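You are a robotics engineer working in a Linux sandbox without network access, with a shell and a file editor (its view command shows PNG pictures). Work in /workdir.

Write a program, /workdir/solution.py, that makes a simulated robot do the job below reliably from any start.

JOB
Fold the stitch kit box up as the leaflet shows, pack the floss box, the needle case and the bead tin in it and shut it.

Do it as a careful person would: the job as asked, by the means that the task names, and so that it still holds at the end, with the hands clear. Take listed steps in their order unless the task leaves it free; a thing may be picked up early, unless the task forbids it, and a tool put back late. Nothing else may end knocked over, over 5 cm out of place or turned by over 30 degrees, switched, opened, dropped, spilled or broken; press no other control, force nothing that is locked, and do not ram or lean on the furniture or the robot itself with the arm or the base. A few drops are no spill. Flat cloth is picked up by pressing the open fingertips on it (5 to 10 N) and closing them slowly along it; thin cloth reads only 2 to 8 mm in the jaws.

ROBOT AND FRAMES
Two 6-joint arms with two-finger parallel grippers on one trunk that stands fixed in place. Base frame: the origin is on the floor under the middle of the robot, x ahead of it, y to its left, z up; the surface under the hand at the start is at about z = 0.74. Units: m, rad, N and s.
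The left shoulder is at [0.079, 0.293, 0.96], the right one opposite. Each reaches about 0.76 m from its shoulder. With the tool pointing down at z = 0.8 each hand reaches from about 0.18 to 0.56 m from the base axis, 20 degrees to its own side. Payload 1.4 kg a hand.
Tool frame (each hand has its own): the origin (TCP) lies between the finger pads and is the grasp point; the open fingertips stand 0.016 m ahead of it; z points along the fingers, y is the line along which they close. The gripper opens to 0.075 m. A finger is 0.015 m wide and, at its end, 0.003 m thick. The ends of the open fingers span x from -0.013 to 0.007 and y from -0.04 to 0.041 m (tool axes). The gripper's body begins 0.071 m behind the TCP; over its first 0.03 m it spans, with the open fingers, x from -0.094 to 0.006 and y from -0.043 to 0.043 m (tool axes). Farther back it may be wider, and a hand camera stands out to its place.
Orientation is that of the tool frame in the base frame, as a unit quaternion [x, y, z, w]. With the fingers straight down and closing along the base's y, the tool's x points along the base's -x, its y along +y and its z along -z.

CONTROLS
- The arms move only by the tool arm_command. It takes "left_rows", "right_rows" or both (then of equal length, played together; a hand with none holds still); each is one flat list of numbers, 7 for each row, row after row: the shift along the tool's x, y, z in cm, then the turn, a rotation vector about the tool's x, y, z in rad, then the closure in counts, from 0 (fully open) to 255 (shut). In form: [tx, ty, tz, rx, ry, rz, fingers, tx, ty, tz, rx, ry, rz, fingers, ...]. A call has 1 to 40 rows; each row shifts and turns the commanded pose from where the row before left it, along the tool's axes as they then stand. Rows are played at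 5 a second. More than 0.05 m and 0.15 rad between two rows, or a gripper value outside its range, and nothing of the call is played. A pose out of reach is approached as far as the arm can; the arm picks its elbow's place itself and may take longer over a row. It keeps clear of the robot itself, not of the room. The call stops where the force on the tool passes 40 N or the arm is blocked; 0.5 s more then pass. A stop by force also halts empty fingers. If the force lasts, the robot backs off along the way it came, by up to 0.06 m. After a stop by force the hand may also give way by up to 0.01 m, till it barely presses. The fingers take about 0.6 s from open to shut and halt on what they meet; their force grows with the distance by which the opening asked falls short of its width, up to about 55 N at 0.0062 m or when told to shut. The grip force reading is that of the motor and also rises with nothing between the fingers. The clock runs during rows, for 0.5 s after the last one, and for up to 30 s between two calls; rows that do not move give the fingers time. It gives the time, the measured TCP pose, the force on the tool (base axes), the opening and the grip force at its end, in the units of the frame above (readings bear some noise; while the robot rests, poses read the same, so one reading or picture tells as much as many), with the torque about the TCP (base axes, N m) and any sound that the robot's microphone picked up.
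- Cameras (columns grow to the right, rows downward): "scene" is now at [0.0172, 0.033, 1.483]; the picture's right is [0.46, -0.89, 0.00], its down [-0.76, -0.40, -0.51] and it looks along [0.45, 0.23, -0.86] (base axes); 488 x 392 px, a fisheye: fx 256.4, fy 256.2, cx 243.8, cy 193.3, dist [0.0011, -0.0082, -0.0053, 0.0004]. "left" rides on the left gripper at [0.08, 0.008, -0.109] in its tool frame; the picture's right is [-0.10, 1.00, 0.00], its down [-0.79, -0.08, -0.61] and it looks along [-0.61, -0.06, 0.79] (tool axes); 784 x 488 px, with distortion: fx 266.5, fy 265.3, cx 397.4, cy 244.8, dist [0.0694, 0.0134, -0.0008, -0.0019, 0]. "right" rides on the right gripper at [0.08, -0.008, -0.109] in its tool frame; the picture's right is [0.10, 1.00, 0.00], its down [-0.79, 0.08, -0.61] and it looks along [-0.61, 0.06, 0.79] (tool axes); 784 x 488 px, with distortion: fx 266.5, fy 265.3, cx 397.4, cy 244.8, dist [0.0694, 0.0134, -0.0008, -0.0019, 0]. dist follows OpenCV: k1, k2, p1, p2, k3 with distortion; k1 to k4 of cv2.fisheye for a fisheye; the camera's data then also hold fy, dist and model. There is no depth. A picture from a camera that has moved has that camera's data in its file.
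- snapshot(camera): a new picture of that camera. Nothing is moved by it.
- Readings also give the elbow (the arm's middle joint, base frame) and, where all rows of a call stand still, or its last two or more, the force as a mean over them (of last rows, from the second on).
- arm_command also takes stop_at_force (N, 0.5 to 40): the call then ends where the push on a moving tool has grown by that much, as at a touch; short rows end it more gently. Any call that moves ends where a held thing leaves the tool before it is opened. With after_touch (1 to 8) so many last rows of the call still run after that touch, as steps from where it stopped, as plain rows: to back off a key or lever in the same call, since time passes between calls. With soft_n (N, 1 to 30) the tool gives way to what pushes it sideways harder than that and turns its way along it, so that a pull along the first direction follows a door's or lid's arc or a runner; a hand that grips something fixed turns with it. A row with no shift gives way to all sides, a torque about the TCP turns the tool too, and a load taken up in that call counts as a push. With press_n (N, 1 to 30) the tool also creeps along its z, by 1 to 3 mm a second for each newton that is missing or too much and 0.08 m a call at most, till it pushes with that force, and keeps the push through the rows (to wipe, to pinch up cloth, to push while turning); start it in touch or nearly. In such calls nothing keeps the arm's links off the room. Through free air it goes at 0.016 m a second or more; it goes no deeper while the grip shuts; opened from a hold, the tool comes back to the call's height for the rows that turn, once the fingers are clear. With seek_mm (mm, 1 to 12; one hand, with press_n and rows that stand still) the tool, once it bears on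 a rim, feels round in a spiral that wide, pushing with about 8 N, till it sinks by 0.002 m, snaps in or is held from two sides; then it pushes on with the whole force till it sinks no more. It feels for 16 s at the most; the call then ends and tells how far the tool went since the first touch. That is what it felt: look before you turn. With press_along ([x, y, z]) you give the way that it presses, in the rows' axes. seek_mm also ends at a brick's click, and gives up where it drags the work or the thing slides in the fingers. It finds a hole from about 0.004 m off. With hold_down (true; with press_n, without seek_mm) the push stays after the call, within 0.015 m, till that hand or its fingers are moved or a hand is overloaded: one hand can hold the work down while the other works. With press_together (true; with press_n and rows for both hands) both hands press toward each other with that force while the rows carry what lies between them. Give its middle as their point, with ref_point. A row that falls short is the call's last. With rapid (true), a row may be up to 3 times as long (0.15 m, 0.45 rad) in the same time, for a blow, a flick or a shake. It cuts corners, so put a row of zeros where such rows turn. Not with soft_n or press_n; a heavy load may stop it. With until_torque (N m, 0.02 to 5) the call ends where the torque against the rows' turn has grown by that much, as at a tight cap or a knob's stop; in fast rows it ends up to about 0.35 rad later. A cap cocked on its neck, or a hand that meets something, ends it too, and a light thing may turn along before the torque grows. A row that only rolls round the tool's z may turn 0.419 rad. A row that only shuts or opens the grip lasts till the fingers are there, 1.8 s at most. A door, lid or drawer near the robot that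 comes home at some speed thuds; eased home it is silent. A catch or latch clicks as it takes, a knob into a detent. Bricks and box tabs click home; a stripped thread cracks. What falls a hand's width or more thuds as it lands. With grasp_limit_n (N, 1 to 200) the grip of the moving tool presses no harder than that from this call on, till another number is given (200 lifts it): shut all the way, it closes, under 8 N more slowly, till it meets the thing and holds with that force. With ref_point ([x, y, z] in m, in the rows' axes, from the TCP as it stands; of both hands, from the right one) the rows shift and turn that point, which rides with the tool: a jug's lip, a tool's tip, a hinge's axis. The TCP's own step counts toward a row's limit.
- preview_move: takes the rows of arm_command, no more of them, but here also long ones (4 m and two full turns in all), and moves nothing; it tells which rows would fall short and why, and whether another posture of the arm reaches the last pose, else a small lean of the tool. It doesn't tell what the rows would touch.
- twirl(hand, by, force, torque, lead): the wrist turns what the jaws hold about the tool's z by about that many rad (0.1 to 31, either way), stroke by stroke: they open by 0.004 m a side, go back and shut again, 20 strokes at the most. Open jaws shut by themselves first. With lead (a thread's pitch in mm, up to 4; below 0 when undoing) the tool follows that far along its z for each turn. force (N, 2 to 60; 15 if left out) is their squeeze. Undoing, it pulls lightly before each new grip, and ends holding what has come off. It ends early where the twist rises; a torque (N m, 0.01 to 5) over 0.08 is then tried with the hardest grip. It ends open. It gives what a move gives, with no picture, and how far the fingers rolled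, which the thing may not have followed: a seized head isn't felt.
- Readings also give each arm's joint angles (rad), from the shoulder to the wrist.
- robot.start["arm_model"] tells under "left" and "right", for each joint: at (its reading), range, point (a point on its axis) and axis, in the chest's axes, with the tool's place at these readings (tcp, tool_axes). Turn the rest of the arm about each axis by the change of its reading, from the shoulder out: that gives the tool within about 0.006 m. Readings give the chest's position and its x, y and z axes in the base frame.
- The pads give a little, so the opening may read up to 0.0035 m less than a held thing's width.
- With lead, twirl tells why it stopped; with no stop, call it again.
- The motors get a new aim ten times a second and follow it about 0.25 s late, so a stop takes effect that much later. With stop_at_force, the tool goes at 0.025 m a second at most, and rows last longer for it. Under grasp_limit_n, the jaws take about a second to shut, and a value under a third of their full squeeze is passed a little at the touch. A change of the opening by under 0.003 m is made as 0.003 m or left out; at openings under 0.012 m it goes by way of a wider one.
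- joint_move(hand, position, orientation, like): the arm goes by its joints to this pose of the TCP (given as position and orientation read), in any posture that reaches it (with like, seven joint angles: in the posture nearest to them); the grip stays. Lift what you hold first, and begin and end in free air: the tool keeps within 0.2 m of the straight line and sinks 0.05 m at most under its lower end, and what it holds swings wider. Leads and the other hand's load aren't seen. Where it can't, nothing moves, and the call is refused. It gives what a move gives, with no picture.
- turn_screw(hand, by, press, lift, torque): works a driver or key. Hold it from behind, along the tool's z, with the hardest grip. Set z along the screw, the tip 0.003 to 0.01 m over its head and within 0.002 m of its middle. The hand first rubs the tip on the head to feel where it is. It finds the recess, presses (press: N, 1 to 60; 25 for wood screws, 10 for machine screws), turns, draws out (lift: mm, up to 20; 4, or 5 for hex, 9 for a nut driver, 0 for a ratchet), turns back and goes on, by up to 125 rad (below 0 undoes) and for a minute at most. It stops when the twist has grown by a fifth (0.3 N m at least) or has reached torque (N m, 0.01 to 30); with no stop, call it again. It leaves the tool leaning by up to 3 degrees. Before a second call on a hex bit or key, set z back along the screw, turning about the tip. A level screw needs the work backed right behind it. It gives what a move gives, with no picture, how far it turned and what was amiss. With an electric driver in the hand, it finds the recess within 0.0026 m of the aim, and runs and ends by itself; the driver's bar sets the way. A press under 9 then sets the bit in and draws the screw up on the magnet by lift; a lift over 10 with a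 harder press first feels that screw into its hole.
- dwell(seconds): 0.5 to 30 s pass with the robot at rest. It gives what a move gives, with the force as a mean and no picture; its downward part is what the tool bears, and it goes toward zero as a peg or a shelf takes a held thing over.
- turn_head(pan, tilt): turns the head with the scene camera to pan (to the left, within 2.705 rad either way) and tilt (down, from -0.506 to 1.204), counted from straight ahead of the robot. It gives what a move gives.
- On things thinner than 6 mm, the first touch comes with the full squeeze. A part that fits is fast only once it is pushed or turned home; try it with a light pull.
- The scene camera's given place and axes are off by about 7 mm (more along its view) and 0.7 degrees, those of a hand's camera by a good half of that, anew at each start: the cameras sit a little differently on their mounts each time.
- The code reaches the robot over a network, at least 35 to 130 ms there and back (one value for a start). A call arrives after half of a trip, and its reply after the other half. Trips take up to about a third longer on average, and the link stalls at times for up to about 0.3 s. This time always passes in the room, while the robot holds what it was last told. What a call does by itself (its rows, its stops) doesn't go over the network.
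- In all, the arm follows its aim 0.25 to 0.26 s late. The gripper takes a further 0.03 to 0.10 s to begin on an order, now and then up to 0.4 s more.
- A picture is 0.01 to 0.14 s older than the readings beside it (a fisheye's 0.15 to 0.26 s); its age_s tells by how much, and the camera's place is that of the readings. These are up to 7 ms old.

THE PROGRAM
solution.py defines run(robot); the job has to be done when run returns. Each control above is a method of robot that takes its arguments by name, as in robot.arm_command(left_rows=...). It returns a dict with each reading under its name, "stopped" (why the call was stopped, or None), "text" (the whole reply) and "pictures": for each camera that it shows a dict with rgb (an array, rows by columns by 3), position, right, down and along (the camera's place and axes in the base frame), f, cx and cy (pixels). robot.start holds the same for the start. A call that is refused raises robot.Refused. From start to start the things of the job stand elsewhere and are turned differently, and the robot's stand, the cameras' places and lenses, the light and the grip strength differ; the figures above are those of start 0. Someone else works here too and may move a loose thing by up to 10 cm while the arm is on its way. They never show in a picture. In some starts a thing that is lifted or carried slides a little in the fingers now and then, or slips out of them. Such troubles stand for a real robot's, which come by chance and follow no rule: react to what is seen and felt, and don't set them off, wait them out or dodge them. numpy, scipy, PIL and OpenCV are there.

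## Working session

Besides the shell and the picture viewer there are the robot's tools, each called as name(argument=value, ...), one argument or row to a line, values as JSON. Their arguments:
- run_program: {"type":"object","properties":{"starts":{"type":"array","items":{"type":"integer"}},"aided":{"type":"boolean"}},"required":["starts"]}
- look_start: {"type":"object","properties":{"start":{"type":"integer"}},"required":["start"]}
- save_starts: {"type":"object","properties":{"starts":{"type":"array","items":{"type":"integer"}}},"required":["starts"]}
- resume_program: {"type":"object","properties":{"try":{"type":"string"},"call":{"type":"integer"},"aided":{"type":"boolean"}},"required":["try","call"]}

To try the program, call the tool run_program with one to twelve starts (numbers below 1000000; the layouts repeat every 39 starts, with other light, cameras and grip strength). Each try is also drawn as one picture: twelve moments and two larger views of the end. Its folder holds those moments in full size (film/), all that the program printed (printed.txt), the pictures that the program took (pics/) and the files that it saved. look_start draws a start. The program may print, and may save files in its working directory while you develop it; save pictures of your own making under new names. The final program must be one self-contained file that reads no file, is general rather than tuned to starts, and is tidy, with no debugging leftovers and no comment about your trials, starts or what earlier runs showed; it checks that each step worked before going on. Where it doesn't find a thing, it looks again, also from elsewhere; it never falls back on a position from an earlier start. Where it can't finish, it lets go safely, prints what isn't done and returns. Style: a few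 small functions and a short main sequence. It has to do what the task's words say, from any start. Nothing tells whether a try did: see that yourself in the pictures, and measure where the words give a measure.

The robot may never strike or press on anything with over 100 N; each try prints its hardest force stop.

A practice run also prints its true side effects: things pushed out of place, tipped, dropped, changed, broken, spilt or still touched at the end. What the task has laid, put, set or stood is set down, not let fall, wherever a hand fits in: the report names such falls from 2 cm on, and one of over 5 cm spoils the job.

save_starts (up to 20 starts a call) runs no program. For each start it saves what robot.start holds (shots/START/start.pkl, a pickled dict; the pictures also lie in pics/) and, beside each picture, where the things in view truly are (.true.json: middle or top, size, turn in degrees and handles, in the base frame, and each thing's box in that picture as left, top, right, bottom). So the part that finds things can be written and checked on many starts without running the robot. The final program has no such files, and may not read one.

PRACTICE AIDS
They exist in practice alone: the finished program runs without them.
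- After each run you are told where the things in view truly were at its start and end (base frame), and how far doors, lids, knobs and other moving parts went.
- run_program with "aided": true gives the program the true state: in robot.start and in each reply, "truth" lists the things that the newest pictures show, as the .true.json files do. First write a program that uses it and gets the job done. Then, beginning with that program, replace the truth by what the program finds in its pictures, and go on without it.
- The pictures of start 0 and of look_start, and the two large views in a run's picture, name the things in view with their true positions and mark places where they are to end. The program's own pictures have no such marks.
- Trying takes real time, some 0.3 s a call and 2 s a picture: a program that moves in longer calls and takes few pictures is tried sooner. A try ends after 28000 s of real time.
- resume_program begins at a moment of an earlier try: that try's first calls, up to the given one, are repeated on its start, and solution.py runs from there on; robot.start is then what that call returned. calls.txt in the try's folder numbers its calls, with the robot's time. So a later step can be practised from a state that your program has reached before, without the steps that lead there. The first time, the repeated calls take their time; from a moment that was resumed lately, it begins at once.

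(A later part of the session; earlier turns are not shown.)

```bash
cd /workdir; cat src/d_job.py; cat my/e2.py; cat src/dbg.py src/harness.py 2>/dev/null
```

```text
# ---------------------------------------------------------------- working on the box
def leaning(toward, deg):
    """The way fingers point that lean by deg from straight down toward a level direction."""
    return np.sin(np.radians(deg)) * unit(toward) - np.cos(np.radians(deg)) * Z


def polar(out, deg):
    return np.cos(np.radians(deg)) * out + np.sin(np.radians(deg)) * Z


def raised(T, height):
    return frame(p=height * Z) @ T


class Job:
    def __init__(self, robot):
        self.rig = Rig(robot)
        self.left, self.right = self.rig.hands
        self.box = None

    def go(self, paths, **options):
        """Move hands through lists of (true pose, gap[, force pushed with])."""
        return self.rig.play({hand: [(hand.aim_for(step[0], *step[2:]), step[1]) for step in path] for hand, path in paths.items()}, **options)

    def look(self, *cameras, moved=(8, 8, 4), loose=None, unknown=None):
        views = [self.rig.view(hand) for hand in cameras]
        if unknown:
            self.box.fit(views, moved, loose)
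            self.box.scan(views, unknown, range(0, 130, 6))
            loose = {**(loose or {}), unknown: 6}
        support = self.box.fit(views, moved, loose)
        for hand, view in zip(cameras, views):
            if hand:
                hand.error = view.error
            elif self.rig.head_error is None:
                self.rig.head_error = view.error
        seen(self, cameras, views, support, loose)
        return support

    def at(self, u, v, z=0.0):
        return apply(flat_frame(*self.box.place), (u, v, z))

    def ready(self, hand):
        return pose((330, 260 * hand.side, 150), leaning(-Y * hand.side, 10))

    def touch_pose(self, hand, point):
        """Fingertips on a point, leaning away from the other hand, and outward as far as the reach asks."""
        away = (point - hand.pivots[0]) * (1, 1, 0)
        lean = np.clip((np.linalg.norm(away) - 400) / 4.5, 0, 50)
        return pose(point, leaning(away, lean) - 0.35 * hand.side * Y)

    def drag(self, goal, spots):
        """Slide the box to a place with fingertips pressed on it. spots: hand -> (u, v)"""
        start = self.box.place
        way = np.array([*(goal[:2] - start[:2]), wrap(goal[2] - start[2])])
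        places = [start + s * way for s in np.linspace(0, 1, 2 + int(abs(way[2]) / 15))]
        tracks = {hand: [apply(flat_frame(*place), (*spot, CARD)) for place in places] for hand, spot in spots.items()}
        self.go({h: [(raised(self.touch_pose(h, t[0]), 60), 0)] for h, t in tracks.items()}, speed=40)
        self.go({h: [(self.touch_pose(h, t[0]), 0), (self.touch_pose(h, t[0]), 0, -5 * Z)] for h, t in tracks.items()}, speed=15)
        show(self.rig, 'down', *spots)
        self.go({h: [(self.touch_pose(h, b), 0, -5 * Z + 3.5 * (b - a) / (np.linalg.norm(b - a) + 1)) for a, b in zip(t, t[1:])] for h, t in tracks.items()}, speed=15)
        show(self.rig, 'dragged', *spots)
        self.go({h: [(self.touch_pose(h, t[-1]), 0), (raised(self.touch_pose(h, t[-1]), 60), 0)] for h, t in tracks.items()})
        self.box.place = places[-1]

    def find_box(self):
        view = self.rig.view()
        share = self.box.search(view)
        support = self.box.fit([view], (8, 8, 4), reaches=(16, 10, 6, 4, 4))
        print('search', share); seen(self, [None], [view], support, None)

    def turn_blank(self, goal):
        """Turn the flat blank by two opposite ears, in strokes that keep the hands side by side."""
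        for _ in range(6):
            left = wrap(goal[2] - self.box.place[2])
            if abs(left) < 8 and np.linalg.norm(goal[:2] - self.box.place[:2]) < 20:
                return True
            strokes = []
            for spot in ((110, 95), (-110, 95), (110, -95), (-110, -95)):
                bearing = wrap(np.degrees(np.arctan2(spot[1], spot[0])) + self.box.place[2] - 90)
                if abs(bearing) < 60:
                    turn = np.clip(bearing + left, -55, 55) - bearing
                    strokes.append((abs(left - turn) + 0.1 * abs(bearing + turn / 2), turn, spot))
            _, turn, spot = min(strokes)
            self.drag(np.array([*goal[:2], self.box.place[2] + turn]), {self.left: spot, self.right: -np.array(spot)})
            self.find_box()
        return False

    def hinge(self, name, along=0.0):
        """A point of a panel's crease as it lies, and the level way out from it."""
        point, axis, out = crease(name)
        T = self.box.frames()[PANELS[name][0]]
        return apply(T, point + along * abs(axis)), T[:3, :3] @ out

    def hold(self, hand, u, v):
        """Press the card down at a point; gives the hand's pose."""
        held = pose(self.at(u, v, CARD), leaning(-Y * hand.side, 25) + self.touch_pose(hand, self.at(u, v))[0, 2] * X)
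        self.go({hand: [(raised(held, 65), 0)]}, speed=40)
        self.go({hand: [(held, 0), (held, 0, -18 * Z)]}, speed=14)
        return held

    def let_go(self, hand, held):
        self.go({hand: [(held, 0), (raised(held, 70), 0)]})

    def lift_edge(self, hand, holder, held, name, length, along=0.0, push=10.0, lifting=6.5, top=50, tries=5):
        """Raise a flat panel's edge: push a finger pad against it and carry it up by friction."""
        gap = 20

        def finger(point):
            T = pose(point, leaning(-out, 12), out * np.sign(out[1]))
            return frame(p=-T[:3, 1] * np.sign(out[1]) * gap / 2) @ T

        for _ in range(tries):
            hinge, out = self.hinge(name, along)
            self.go({hand: [(finger(hinge + (length + 14) * out + 30 * Z), gap)], holder: [(held, 0, -18 * Z)]}, speed=40)
            self.look(hand)
            hinge, out = self.hinge(name, along)
            edge = hinge + length * out - CARD / 2 * Z
            self.go({hand: [(finger(edge + 11 * out + 8 * Z), gap), (finger(edge + 10 * out), gap, -3 * Z), (finger(edge), gap, -3 * Z - push * out)],
                     holder: [(held, 0, -18 * Z)] * 2 + [(held, 0, -18 * Z + 0.6 * push * out)]}, speed=9)
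            show(self.rig, 'in', hand, holder)
            self.go({hand: [(finger(hinge + length * polar(out, a)), gap, min(lifting, 0.5 * a) * polar(out, a + 90) - push * polar(out, a)) for a in (5, 13, 25, top)]}, speed=3)
            show(self.rig, 'up', hand, holder)
            corner = hand.tip() + gap / 2 * out - hinge
            angle = np.degrees(np.arctan2(corner[2], corner @ out))
            held_on = hand.force @ polar(out, angle) > 0.5 * push
            self.go({hand: [(finger(hinge + (length + 12) * polar(out, angle)), gap), (finger(edge + 20 * out + 38 * Z), gap)], holder: [(held, 0, -18 * Z)]}, speed=15)
            show(self.rig, f'back {angle:.0f} {held_on}', hand)
            if held_on and angle > 0.6 * top:
                self.box.folds[name] = 0.55 * (angle - 10)
                return True
        return False

    def fold_over(self, hand, name, length, angle, along=0.0, seconds=6):
        radius = length - 13

        def finger(point):
            return pose(point, leaning(-out, 42), out * np.sign(out[1]))

        hinge, out = self.hinge(name, along)
        self.go({hand: [(finger(hinge + (length + 20) * out + 25 * Z), 0)]})
        self.look(hand, loose={name: 10})
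        hinge, out = self.hinge(name, along)
        self.go({hand: [(finger(hinge + (length + 14) * out + 2 * Z), 0), (finger(hinge + radius * out + 2 * Z), 0, -1 * Z - 2 * out)] +
                 [(finger(hinge + radius * polar(out, a) - 4 * polar(out, a + 90)), 0, 6.5 * polar(out, a + 90)) for a in (*range(20, angle - 10, 25), angle)]}, speed=8)
        for extra in (4, 7, 10, 13, 16):
            tip = hand.tip() - hinge
            reached = np.degrees(np.arctan2(tip[2], tip @ out)) - 3
            show(self.rig, f'over {reached:.0f}', hand)
            if reached > angle - 2:
                break
            self.go({hand: [(finger(hinge + radius * polar(out, angle) - 4 * polar(out, angle + 90)), 0, (6.5 + extra) * polar(out, angle + 90))]}, speed=4)
        self.rig.note(self.rig.robot.dwell(seconds=seconds))
        show(self.rig, 'dwelt', hand)
        self.go({hand: [(finger(hinge + radius * polar(out, 100)), 0), (finger(hinge + 45 * out + 70 * Z), 0)]}, speed=20)
        self.box.folds[name] = 0.57 * angle

    def take(self, hand, grip):
        """Grip an upright wall. grip: the hand's pose in box axes."""
        self.go({hand: [(raised(flat_frame(*self.box.place) @ grip, 55), 45)]}, speed=40)
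        self.look(hand)
        self.held = T = flat_frame(*self.box.place) @ grip
        self.go({hand: [(T, 45), (T, 0)]}, speed=20, wait=3, grasp_limit_n=30)
        show(self.rig, 'gripped', hand)

    def release(self, hand):
        T = hand.true()
        self.go({hand: [(T, 40)] * 2 + [(raised(T, 60), 40)]}, speed=20)

    def carry(self, hand, grip, goal):
        """Take the box by an upright wall and slide it to a place."""
        self.take(hand, grip)
        start = self.box.place
        way = np.array([*(goal[:2] - start[:2]), wrap(goal[2] - start[2])])
        self.go({hand: [(flat_frame(*start + s * way) @ grip, 0) for s in np.linspace(0, 1, 2 + int(abs(way[2]) / 15))[1:]]}, speed=20)
        show(self.rig, 'carried', hand)
        self.release(hand)
        self.box.place = start + way

    def fold_ear(self, hand, name, angle=138):
        """Swing an ear in round its upright crease with the shut fingers as a peg."""
        def peg(turn, lift=0):
            T = self.box.frames()[PANELS[name][0]]
            point, axis, out = crease(name)
            root = apply(T, point + name[1] * 113 * X)
            radial, onward = (T[:3, :3] @ polar(out, a) for a in (turn, turn + 90))
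            tip = root + 38 * radial - 10 * onward
            away = (root - hand.pivots[0]) * (1, 1, 0)
            lean = np.degrees(np.arcsin(np.clip((np.linalg.norm(away) - 440) / 186, 0, 0.8)))
            return pose(tip + lift * Z, leaning(away, lean) - 0.15 * hand.side * Y, rot(Z, -hand.side * 25 * (root[0] < 330)) @ Y), onward

        self.go({hand: [(peg(-60, 50)[0], 0)]}, speed=40)
        self.look(hand)
        self.go({hand: [(peg(-60, 45)[0], 0), (peg(-60)[0], 0)] + [(peg(a)[0], 0, 2 * peg(a)[1]) for a in (-35, -10, 15, 40, 60)]}, speed=12)
        show(self.rig, 'ear60', hand)
        self.go({hand: [(peg(a)[0], 0, 2 * peg(a)[1]) for a in (*range(85, angle - 10, 25), angle)]}, speed=12)
        show(self.rig, 'ear', hand)
        self.rig.note(self.rig.robot.dwell(seconds=3))
        self.go({hand: [(peg(0.75 * angle, 5)[0], 0), (peg(0.45 * angle, 15)[0], 0), (peg(0.45 * angle, 50)[0], 0)]}, speed=20)
        show(self.rig, 'off', hand)
        self.box.folds[name] = 0.57 * angle

    def fork(self, name, inward, z, lean, gap, push=(0, 0)):
        """A step that sets the outer fingertip's pad so far inward of a crease, leaning inward."""
        hinge, out = self.hinge(name)
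        T = pose(hinge - inward * out + (z - hinge[2]) * Z, leaning(-out, lean), out * np.sign(out[1]))
        return frame(p=-T[:3, 1] * np.sign(out[1]) * gap / 2) @ T, gap, -push[0] * out + push[1] * Z

    def raise_front(self, hand):
        """Break the front crease: go under the lifted edge and push the wall up."""
        self.go({hand: [self.fork('front', -122, 28, 42, 0)]})
        self.look(hand, loose={'top': 10})
        self.go({hand: [self.fork('front', *step) for step in (
            (-115, 4, 42, 0), (-84, 4, 42, 0, (1, 0)), (-58, 18, 42, 0, (2, 1)), (-36, 32, 42, 0, (3, 3)), (-20, 42, 42, 0, (4, 1.5)), (-8, 44, 42, 0, (4, 0)))]}, speed=10); show(self.rig, 'f70', hand)
        self.go({hand: [self.fork('front', -55, 28, 42, 0), self.fork('front', -100, 20, 48, 0)]}, speed=20); show(self.rig, 'back', hand)

    def roll_front(self, hand):
        """Hold the front wall up with one finger, roll the inner wall over with the other, and squeeze."""
        for tag, *steps in (
                ('start', (-115, 14, 55, 58), (-70, 14, 55, 58)),
                ('up', (-35, 22, 55, 58, (1, 0)), (-18, 25, 55, 58, (1.5, -1))),
                ('at', (-9, 25, 48, 56, (2, -2))),
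                ('l35', (-6, 25, 35, 50, (2, -3))),
                ('l20', (-5, 24, 20, 42, (2, -5))),
                ('l5', (-4, 20, 5, 36, (1, -7))),
                ('l0', (-3, 8, 0, 33, (0, -9)))):
            self.go({hand: [self.fork('front', *step) for step in steps]}, speed=10, turn=5) or self.go({hand: [self.fork('front', *steps[-1])]}, speed=10, turn=5); show(self.rig, tag, hand)
        for gap in (24, 14, 14):
            self.go({hand: [self.fork('front', max(-1.5, 3.5 - gap / 2), 9, 0, gap)]}, speed=3, wait=3, grasp_limit_n=50); show(self.rig, f'gap{gap}', hand)

    def hook_tabs(self, hand, holder, held):
        out = self.hinge('front')[1]
        for z, outward, down in ((9, 4, 0), (24, 4, 0), (24, 10, 0), (24, 16, 0), (20, 16, 8), (16, 16, 14), (12, 13, 16), (10, 9, 14), (10, 4, 6)):
            self.go({hand: [self.fork('front', -20, z, -5, 28, (-outward, -down))], holder: [(held, 0, -22 * Z - 0.5 * outward * out)]}, speed=5); show(self.rig, f'{z} {outward} {down}', hand, holder)
        self.go({hand: [self.fork('front', -12, 12, 0, 34), self.fork('front', -12, 70, 0, 34)], holder: [(held, 0, -18 * Z)]}, speed=15); show(self.rig, 'rel', hand)

    def seat_front(self, hand):
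        """Press on the top of the double wall to push its tabs down into their slots."""
        top = pose(self.at(0, -67, 52), leaning(Y, 3), hand.side * X)
        self.go({hand: [(raised(top, 25), 30)]})
        self.look(hand)
        top = pose(self.at(0, -67, 52), leaning(Y, 3), hand.side * X)
        self.go({hand: [(raised(top, 12), 30), (top, 30)]}, speed=8); show(self.rig, 'touch', hand)
        for f in (8, 16, 24):
            self.go({hand: [(top, 30, -f * Z)]}, speed=8, wait=2); show(self.rig, f'press{f}', hand)
        self.go({hand: [(top, 30), (raised(top, 40), 30)]}); show(self.rig, 'off', hand)

    def shift(self, hand, goal):
        """Slide the gripped box to a place."""
        start, grip = self.box.place, np.linalg.inv(flat_frame(*self.box.place)) @ self.held
        way = np.array([*(goal[:2] - start[:2]), wrap(goal[2] - start[2])])
        path = [flat_frame(*start + s * way) @ grip for s in np.linspace(0, 1, 2 + int(abs(way[2]) / 15))[1:]]
        self.go({hand: [(T, 0) for T in path] + [(path[-1], 0, -4 * Z)]}, speed=20)
        self.box.place, self.held = start + way, path[-1]
        show(self.rig, 'shifted', hand)

    def raise_back(self, hand, holder):
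        """Tip the box forward to get a finger under the lid, then swing the back wall up."""
        hinge, out = self.hinge('back')

        def finger(radius, angle, lean=55):
            return pose(hinge + radius * polar(out, angle), leaning(-out, lean), out), 0

        tips = [(about(rot(np.cross(Z, out), a), hinge - 3 * Z) @ self.held, 0, (0.1 * a - 1) * Z) for a in (10, 20, 32)]
        self.go({holder: tips}, speed=15, wait=5); self.rig.view(); show(self.rig, 'backward', holder)
        self.go({holder: tips[::-1] + [(self.held, 0)]}, speed=20); self.rig.view(); show(self.rig, 'level', holder)
        tipped = about(rot(np.cross(out, Z), 6), self.at(0, -73)) @ self.held
        self.go({hand: [finger(270, 25), finger(245, 4)], holder: [(tipped, 0, -2 * Z)]}); show(self.rig, 'tipped', hand, holder)
        self.rig.view(hand)
        self.go({hand: [finger(195, 5)]}); show(self.rig, 'under', hand, holder)
        self.go({hand: [finger(195, 12)], holder: [(self.held, 0, -6 * Z)]}); show(self.rig, 'level', hand, holder)
        self.go({hand: [finger(r, a) for r, a in ((190, 25), (180, 40), (165, 55))]}, speed=20); self.rig.view(); show(self.rig, '55', hand, holder)
        self.go({hand: [finger(r, a) for r, a in ((130, 67), (90, 76), (60, 84))] + [(*finger(50, 86), -6 * out)]}, speed=15); show(self.rig, '90', hand, holder)
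        self.rig.note(self.rig.robot.dwell(seconds=6)); self.rig.view(); show(self.rig, 'dwelt', hand, holder)
        self.go({hand: [finger(r, a) for r, a in ((90, 72), (130, 62), (170, 48), (200, 36), (255, 36), (280, 50))]}); show(self.rig, 'off', hand, holder)
        self.box.folds['back'] = 42

    def fold_wing(self, hand, s, angle=160):
        """Grip a wing from the lid's end and twist it in round its crease."""
        name = 'wing', s

        def grip(turn, gap, off=0):
            back = np.interp(turn, (15, 70), (self.box.folds['back'], 55))
            return self.box.frames({name: turn, 'back': back})[name] @ pose((s * 111, 217 + off, CARD / 2), rot(Z, -s * 12) @ -Y, -s * Z), gap

        first = 0 if s > 0 else 15
        self.go({hand: [grip(first, 60, 70)]}); show(self.rig, 'above', hand)
        self.look(None, hand, unknown='back')
        self.go({hand: [grip(first, 60, 40), grip(first, 60), grip(first, 0)]}, speed=15, wait=5, grasp_limit_n=30); show(self.rig, 'grip', hand, self.right)
        for turns in ((30, 45, 60), (75, 90, 105, 120), (135, 145), (angle,)):
            self.go({hand: [grip(a, 0) for a in turns]}, speed=10, turn=6); self.rig.view(); show(self.rig, f'tw{turns[-1]}', hand, self.right)
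        self.rig.note(self.rig.robot.dwell(seconds=3)); show(self.rig, 'dwelt', hand)
        self.go({hand: [grip(a, 0) for a in (140, 120, 100, 90)] + [grip(90, 25)] * 3 + [grip(90, 25, 75)]}, speed=20); self.rig.view(); show(self.rig, 'off', hand, self.right)
        self.box.folds[name] = 90

    def fold_flap(self, hand, angle=125):
        """Grip the flap and turn it in round its crease while the lid goes down."""
        def grip(back, turn, gap, off=0):
            return self.box.frames({'back': back, 'flap': turn})['flap'] @ pose((-30, 267 + off, CARD / 2), -Y, -Z), gap

        self.go({hand: [grip(self.box.folds['back'], 0, 50, 55)]}); show(self.rig, 'above', hand)
        self.look(None, hand, unknown='back')
        back = self.box.folds['back']
        self.go({hand: [grip(back, 0, 50, 40), grip(back, 0, 50), grip(back, 0, 0)]}, speed=15, wait=5, grasp_limit_n=30); show(self.rig, 'grip', hand, self.right)
        for shares in ((.1, .2, .3), (.4, .5, .6), (.7, .8), (.9, 1)):
            self.go({hand: [grip(back + k * (18 - back), k * angle, 0) for k in shares]}, speed=10, turn=6); show(self.rig, f'tw{shares[-1]}', hand, self.right)
        self.rig.note(self.rig.robot.dwell(seconds=2)); show(self.rig, 'dwelt', hand)
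        self.go({hand: [grip(b, a, 0) for b, a in ((24, 105), (32, 88), (42, 72))] + [grip(42, 72, 40)] * 3 + [grip(42, 72, 40, 60)]}, speed=20); show(self.rig, 'off', hand, self.right)
        self.box.folds.update(back=45, flap=72)

def begin(j):
    spy=j.rig.robot; L,R=j.left,j.right
    j.box=Box((400,100,0))
    j.go({h:[(j.ready(h),75)] for h in (L,R)},speed=45)
    spy.turn_head(pan=0.0,tilt=1.1)
    for h in (L,R): print(j.rig.find_mount(h),h.mount)
    j.find_box(); j.look(None,L,R)
    return j.turn_blank(np.array([378,0,90.]))
def sides(j):
    L,R=j.left,j.right
    for h,o,s in((R,L,-1),(L,R,1)):
        j.go({h:[(pose(j.at(s*150,0,75),leaning(-Y*h.side,12)),0)]},speed=40)
        held=j.hold(o,-s*15,0)
        if not j.lift_edge(h,o,held,('side',s),47.9): return False
        j.fold_over(h,('side',s),47.9,150)
        j.let_go(o,held)
        j.look(None,o,unknown=('side',s))
def to_g(j):
    L,R=j.left,j.right
    j.go({R:[(j.ready(R),0)]},speed=45)
    j.carry(L,pose((90,0,20),leaning(-Y,15),X),np.array([385,60,0.]))
    j.look(None,L,moved=(15,15,10),loose={('side',1):5,('side',-1):5})
def ears(j):
    L,R=j.left,j.right
    for s in(1,-1):
        j.take(L,pose((s*87,48,24),leaning(-Y,30),X)); j.box.folds['side',s]=90
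        j.fold_ear(R,('front ear',s))
        j.release(L); j.box.folds['side',s]=78
    j.go({R:[(pose(j.at(0,-150,70),leaning(Y,12)),20)]})
    j.look(None,R)
def lift_front(j):
    L,R=j.left,j.right
    j.held=j.hold(L,0,20)
    j.lift_edge(R,L,j.held,'front',99.3,top=25,lifting=4,tries=1)
def raise_front(j): j.raise_front(j.right)
def front(j):
    L,R=j.left,j.right
    j.roll_front(R)
    j.let_go(L,j.held)
    j.box.folds.update(front=90,top=90,inner=90)
    for s in(-1,1): j.box.folds['side',s]=j.box.folds['front ear',s]=90
    j.look(None,L,R)
def seat(j):
    j.left.aim=j.left.read; j.go({j.left:[(j.ready(j.left),0)]})
    j.box.folds['back ear',1]=j.box.folds['back ear',-1]=-35
    j.seat_front(j.right)
    j.box.folds['back ear',1]=j.box.folds['back ear',-1]=-35
def back_ears(j):
    L,R=j.left,j.right
    j.go({L:[(j.ready(L),0)]})
    held=j.hold(R,0,-15)
    for s in(1,-1): j.fold_ear(L,('back ear',s),145)
    j.let_go(R,held)
    j.look(None,L,R)
def seat2(j):
    L,R=j.left,j.right
    j.go({L:[(j.ready(L),0)],R:[j.fork('front',-15,75,0,36)]}); j.look(R)
    j.go({R:[j.fork('front',-15,26,0,36)]})
    j.go({R:[j.fork('front',3.5,26,0,0)]},speed=30,wait=6,grasp_limit_n=10); show(j.rig,'grip',R); print(j.rig.robot.last['text'])
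    for f in (8,16,24,30):
        j.go({R:[j.fork('front',3.5,20,0,0,(0,-f))]},speed=5,wait=1); show(j.rig,f'down{f}',R)
    j.go({R:[j.fork('front',3.5,R.tip()[2],0,0)]},speed=10)
    j.release(R); show(j.rig,'rel',R); j.look(None,R)
def roll(j): j.roll_front(j.right)
def hook(j): j.hook_tabs(j.right,j.left,j.held)
def back(j):
    L,R=j.left,j.right
    j.take(R,pose((-20,-68,18)))
    j.shift(R,np.array([385,-20,5.]))
    j.raise_back(L,R)
def wing1(j):
    j.shift(j.right,np.array([410,-30,30.])); j.fold_wing(j.left,1)
def wing2(j):
    j.shift(j.right,np.array([450,-35,27.])); j.fold_wing(j.left,-1)
def flap(j):
    j.go({j.left:[(pose((380,250,260),leaning(-Y,30)),50)]})
    j.shift(j.right,np.array([385,45,0.])); j.fold_flap(j.left)


TRUE_NAMES = {'front': 'front wall', 'top': 'wall top', 'inner': 'inner wall', 'back': 'back wall', 'lid': 'lid', 'flap': 'lid flap'}
for _s, _n in ((-1, 'left'), (1, 'right')):
    TRUE_NAMES.update({('side', _s): _n + ' side', ('front ear', _s): _n + ' front ear', ('back ear', _s): _n + ' back ear', ('wing', _s): _n + ' lid wing'})
SHORT = {k: ''.join(w[0] for w in v.split()).upper() for k, v in TRUE_NAMES.items()}
SHORT['lid'] = 'LID'; SHORT['flap'] = 'FL'
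np.set_printoptions(precision=1, suppress=True, linewidth=200)


def overlay(view, box):
    im = np.clip(view.rgb[:, :, ::-1] * 210, 0, 255).astype(np.uint8).copy()
    for name, T in box.frames().items():
        pts = np.array([(*p, CARD) for p in PANELS[name][3]])
        for a, b in zip(pts, np.roll(pts, -1, 0)):
            px, q = view.project(apply(T, a + (b - a) * np.linspace(0, 1, 12)[:, None]))
            px = px[q[:, 2] > 15]
            if len(px) > 1:
                cv2.polylines(im, [(px * 16).astype(np.int32)], False, (0, 255, 0), 1, cv2.LINE_AA, 4)
    return im


class Spy:
    """Wraps the robot: keeps the truth, prints odd lines."""
    def __init__(self, robot):
        self._r = robot; self.start = robot.start; self.Refused = robot.Refused; self.truth = {}; self.n = 0; self.t = 0; self.note(robot.start)
    def note(self, r):
        for t in r.get('truth', []): self.truth[t['name']] = t
        self.seen = {t['name'] for t in r.get('truth', [])}; self.t = r.get('time_s', self.t)
    def __getattr__(self, k):
        f = getattr(self._r, k)
        def call(**kw):
            r = f(**kw); self.n += 1; self.note(r); self.last = r
            if k not in ('snapshot', 'preview_move'):
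                odd = [l for l in r['text'].split('\n') if not l.startswith(('left_', 'right_', 'time_s', 'chest', 'head', 'left joints', 'right joints', 'truth', 'stops so far'))]
                if odd: print(f'   >>{self.n}', ' | '.join(odd)[:300])
            return r
        return call
    def state(self):
        self.locked = self.truth.get('stitch kit box back wall', {'now': 0})['now'] > 5
        if 'stitch kit box' not in self.truth: return ''
        b = self.truth['stitch kit box']; o = f"box{np.array(b['centre']) * 1000 - [0, 0, 740]} {b['yaw']:.0f} t{b['tilt']:.0f}"
        for k, n in TRUE_NAMES.items():
            t = self.truth.get('stitch kit box ' + n)
            if t and abs(t['now']) > 0.9 and not (self.locked and k not in ('back', 'lid', 'flap') and k[0] != 'wing' and abs(t['now'] - 90) < 5): o += f" {SHORT[k]}{t['now']:.{int(k in ('front', 'top', 'inner'))}f}" + ('' if t['name'] in self.seen else '?')
        return o
    def box(self):
        b = self.truth['stitch kit box']; B = Box([b['centre'][0] * 1000, b['centre'][1] * 1000, b['yaw']])
        for k, n in TRUE_NAMES.items(): B.folds[k] = self.truth.get('stitch kit box ' + n, {'now': 0})['now']
        return B


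def show(rig, tag, *hands):
    spy = rig.robot; o = f'{spy.n:3d} {tag:9s} t{spy.t:.0f}'
    B = np.linalg.inv(flat_frame(*spy.box().place)) if 'stitch kit box' in spy.truth else np.eye(4)
    for h in hands:
        o += f" {h.name[0]}{apply(B, h.tip())} F{(B[:3, :3] @ -h.force).round().astype(int)}" + (f" w{h.width:.0f}" if h.width > 1 else '')
    print(o, '|', spy.state())


def seen(job, cameras, views, support, loose):
    spy = job.rig.robot; o = f'{spy.n:3d} look n{support} place{job.box.place}'
    for k in loose or {}: o += f' {SHORT[k]}{job.box.folds[k]:.0f}'
    for i, (h, v) in enumerate(zip(cameras, views)):
        o += f" {h.name[0] if h else 'h'}{v.error}"
        im = overlay(v, job.box)
        cv2.imwrite(f'fit{spy.n - len(views) + 1 + i:03d}.jpg', cv2.rotate(im, cv2.ROTATE_180) if h else im[170:620, 128:848])
    print(o, '|', spy.state())


def run(robot):
    import pickle, sys, traceback, os
    out = sys.stdout; sys.stdout = open('log.txt', 'w', buffering=1)
    if RESUME:
        d = pickle.load(open(RESUME, 'rb'))
        j = Job.__new__(Job); j.__dict__.update(d['job']); j.rig = Rig.__new__(Rig); j.rig.heard = []; j.rig.__dict__.update(d['rig'])
        j.rig.robot = Spy(robot); j.rig.robot.n = d['n']; j.rig.robot.truth = {**d['truth'], **j.rig.robot.truth}
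        hs = []
        for hd in d['hands']:
            h = Hand.__new__(Hand); h.__dict__.update(hd); hs.append(h)
        j.left, j.right = j.rig.left, j.rig.right = j.rig.hands = hs
        j.box = Box((0, 0, 0)); j.box.__dict__.update(d['box'])
    else:
        j = Job(Spy(robot))
    try:
        for st in STAGES:
            print('=====', st.__name__); ok = st(j); spy = j.rig.robot
            d = dict(job={k: v for k, v in j.__dict__.items() if k not in ('rig', 'left', 'right', 'box')}, rig={k: v for k, v in j.rig.__dict__.items() if k not in ('robot', 'left', 'right', 'hands')},
                     hands=[h.__dict__ for h in j.rig.hands], box=j.box.__dict__, n=spy.n, truth=spy.truth)
            pickle.dump(d, open(st.__name__ + '.pkl', 'wb'))
            print('#####', st.__name__, 'call', spy.n, f't{spy.t:.0f}', ok, spy.state())
            if ok is False: break
    except Exception:
        traceback.print_exc(file=sys.stdout); print('CRASH', file=out)
    sys.stdout = out
```

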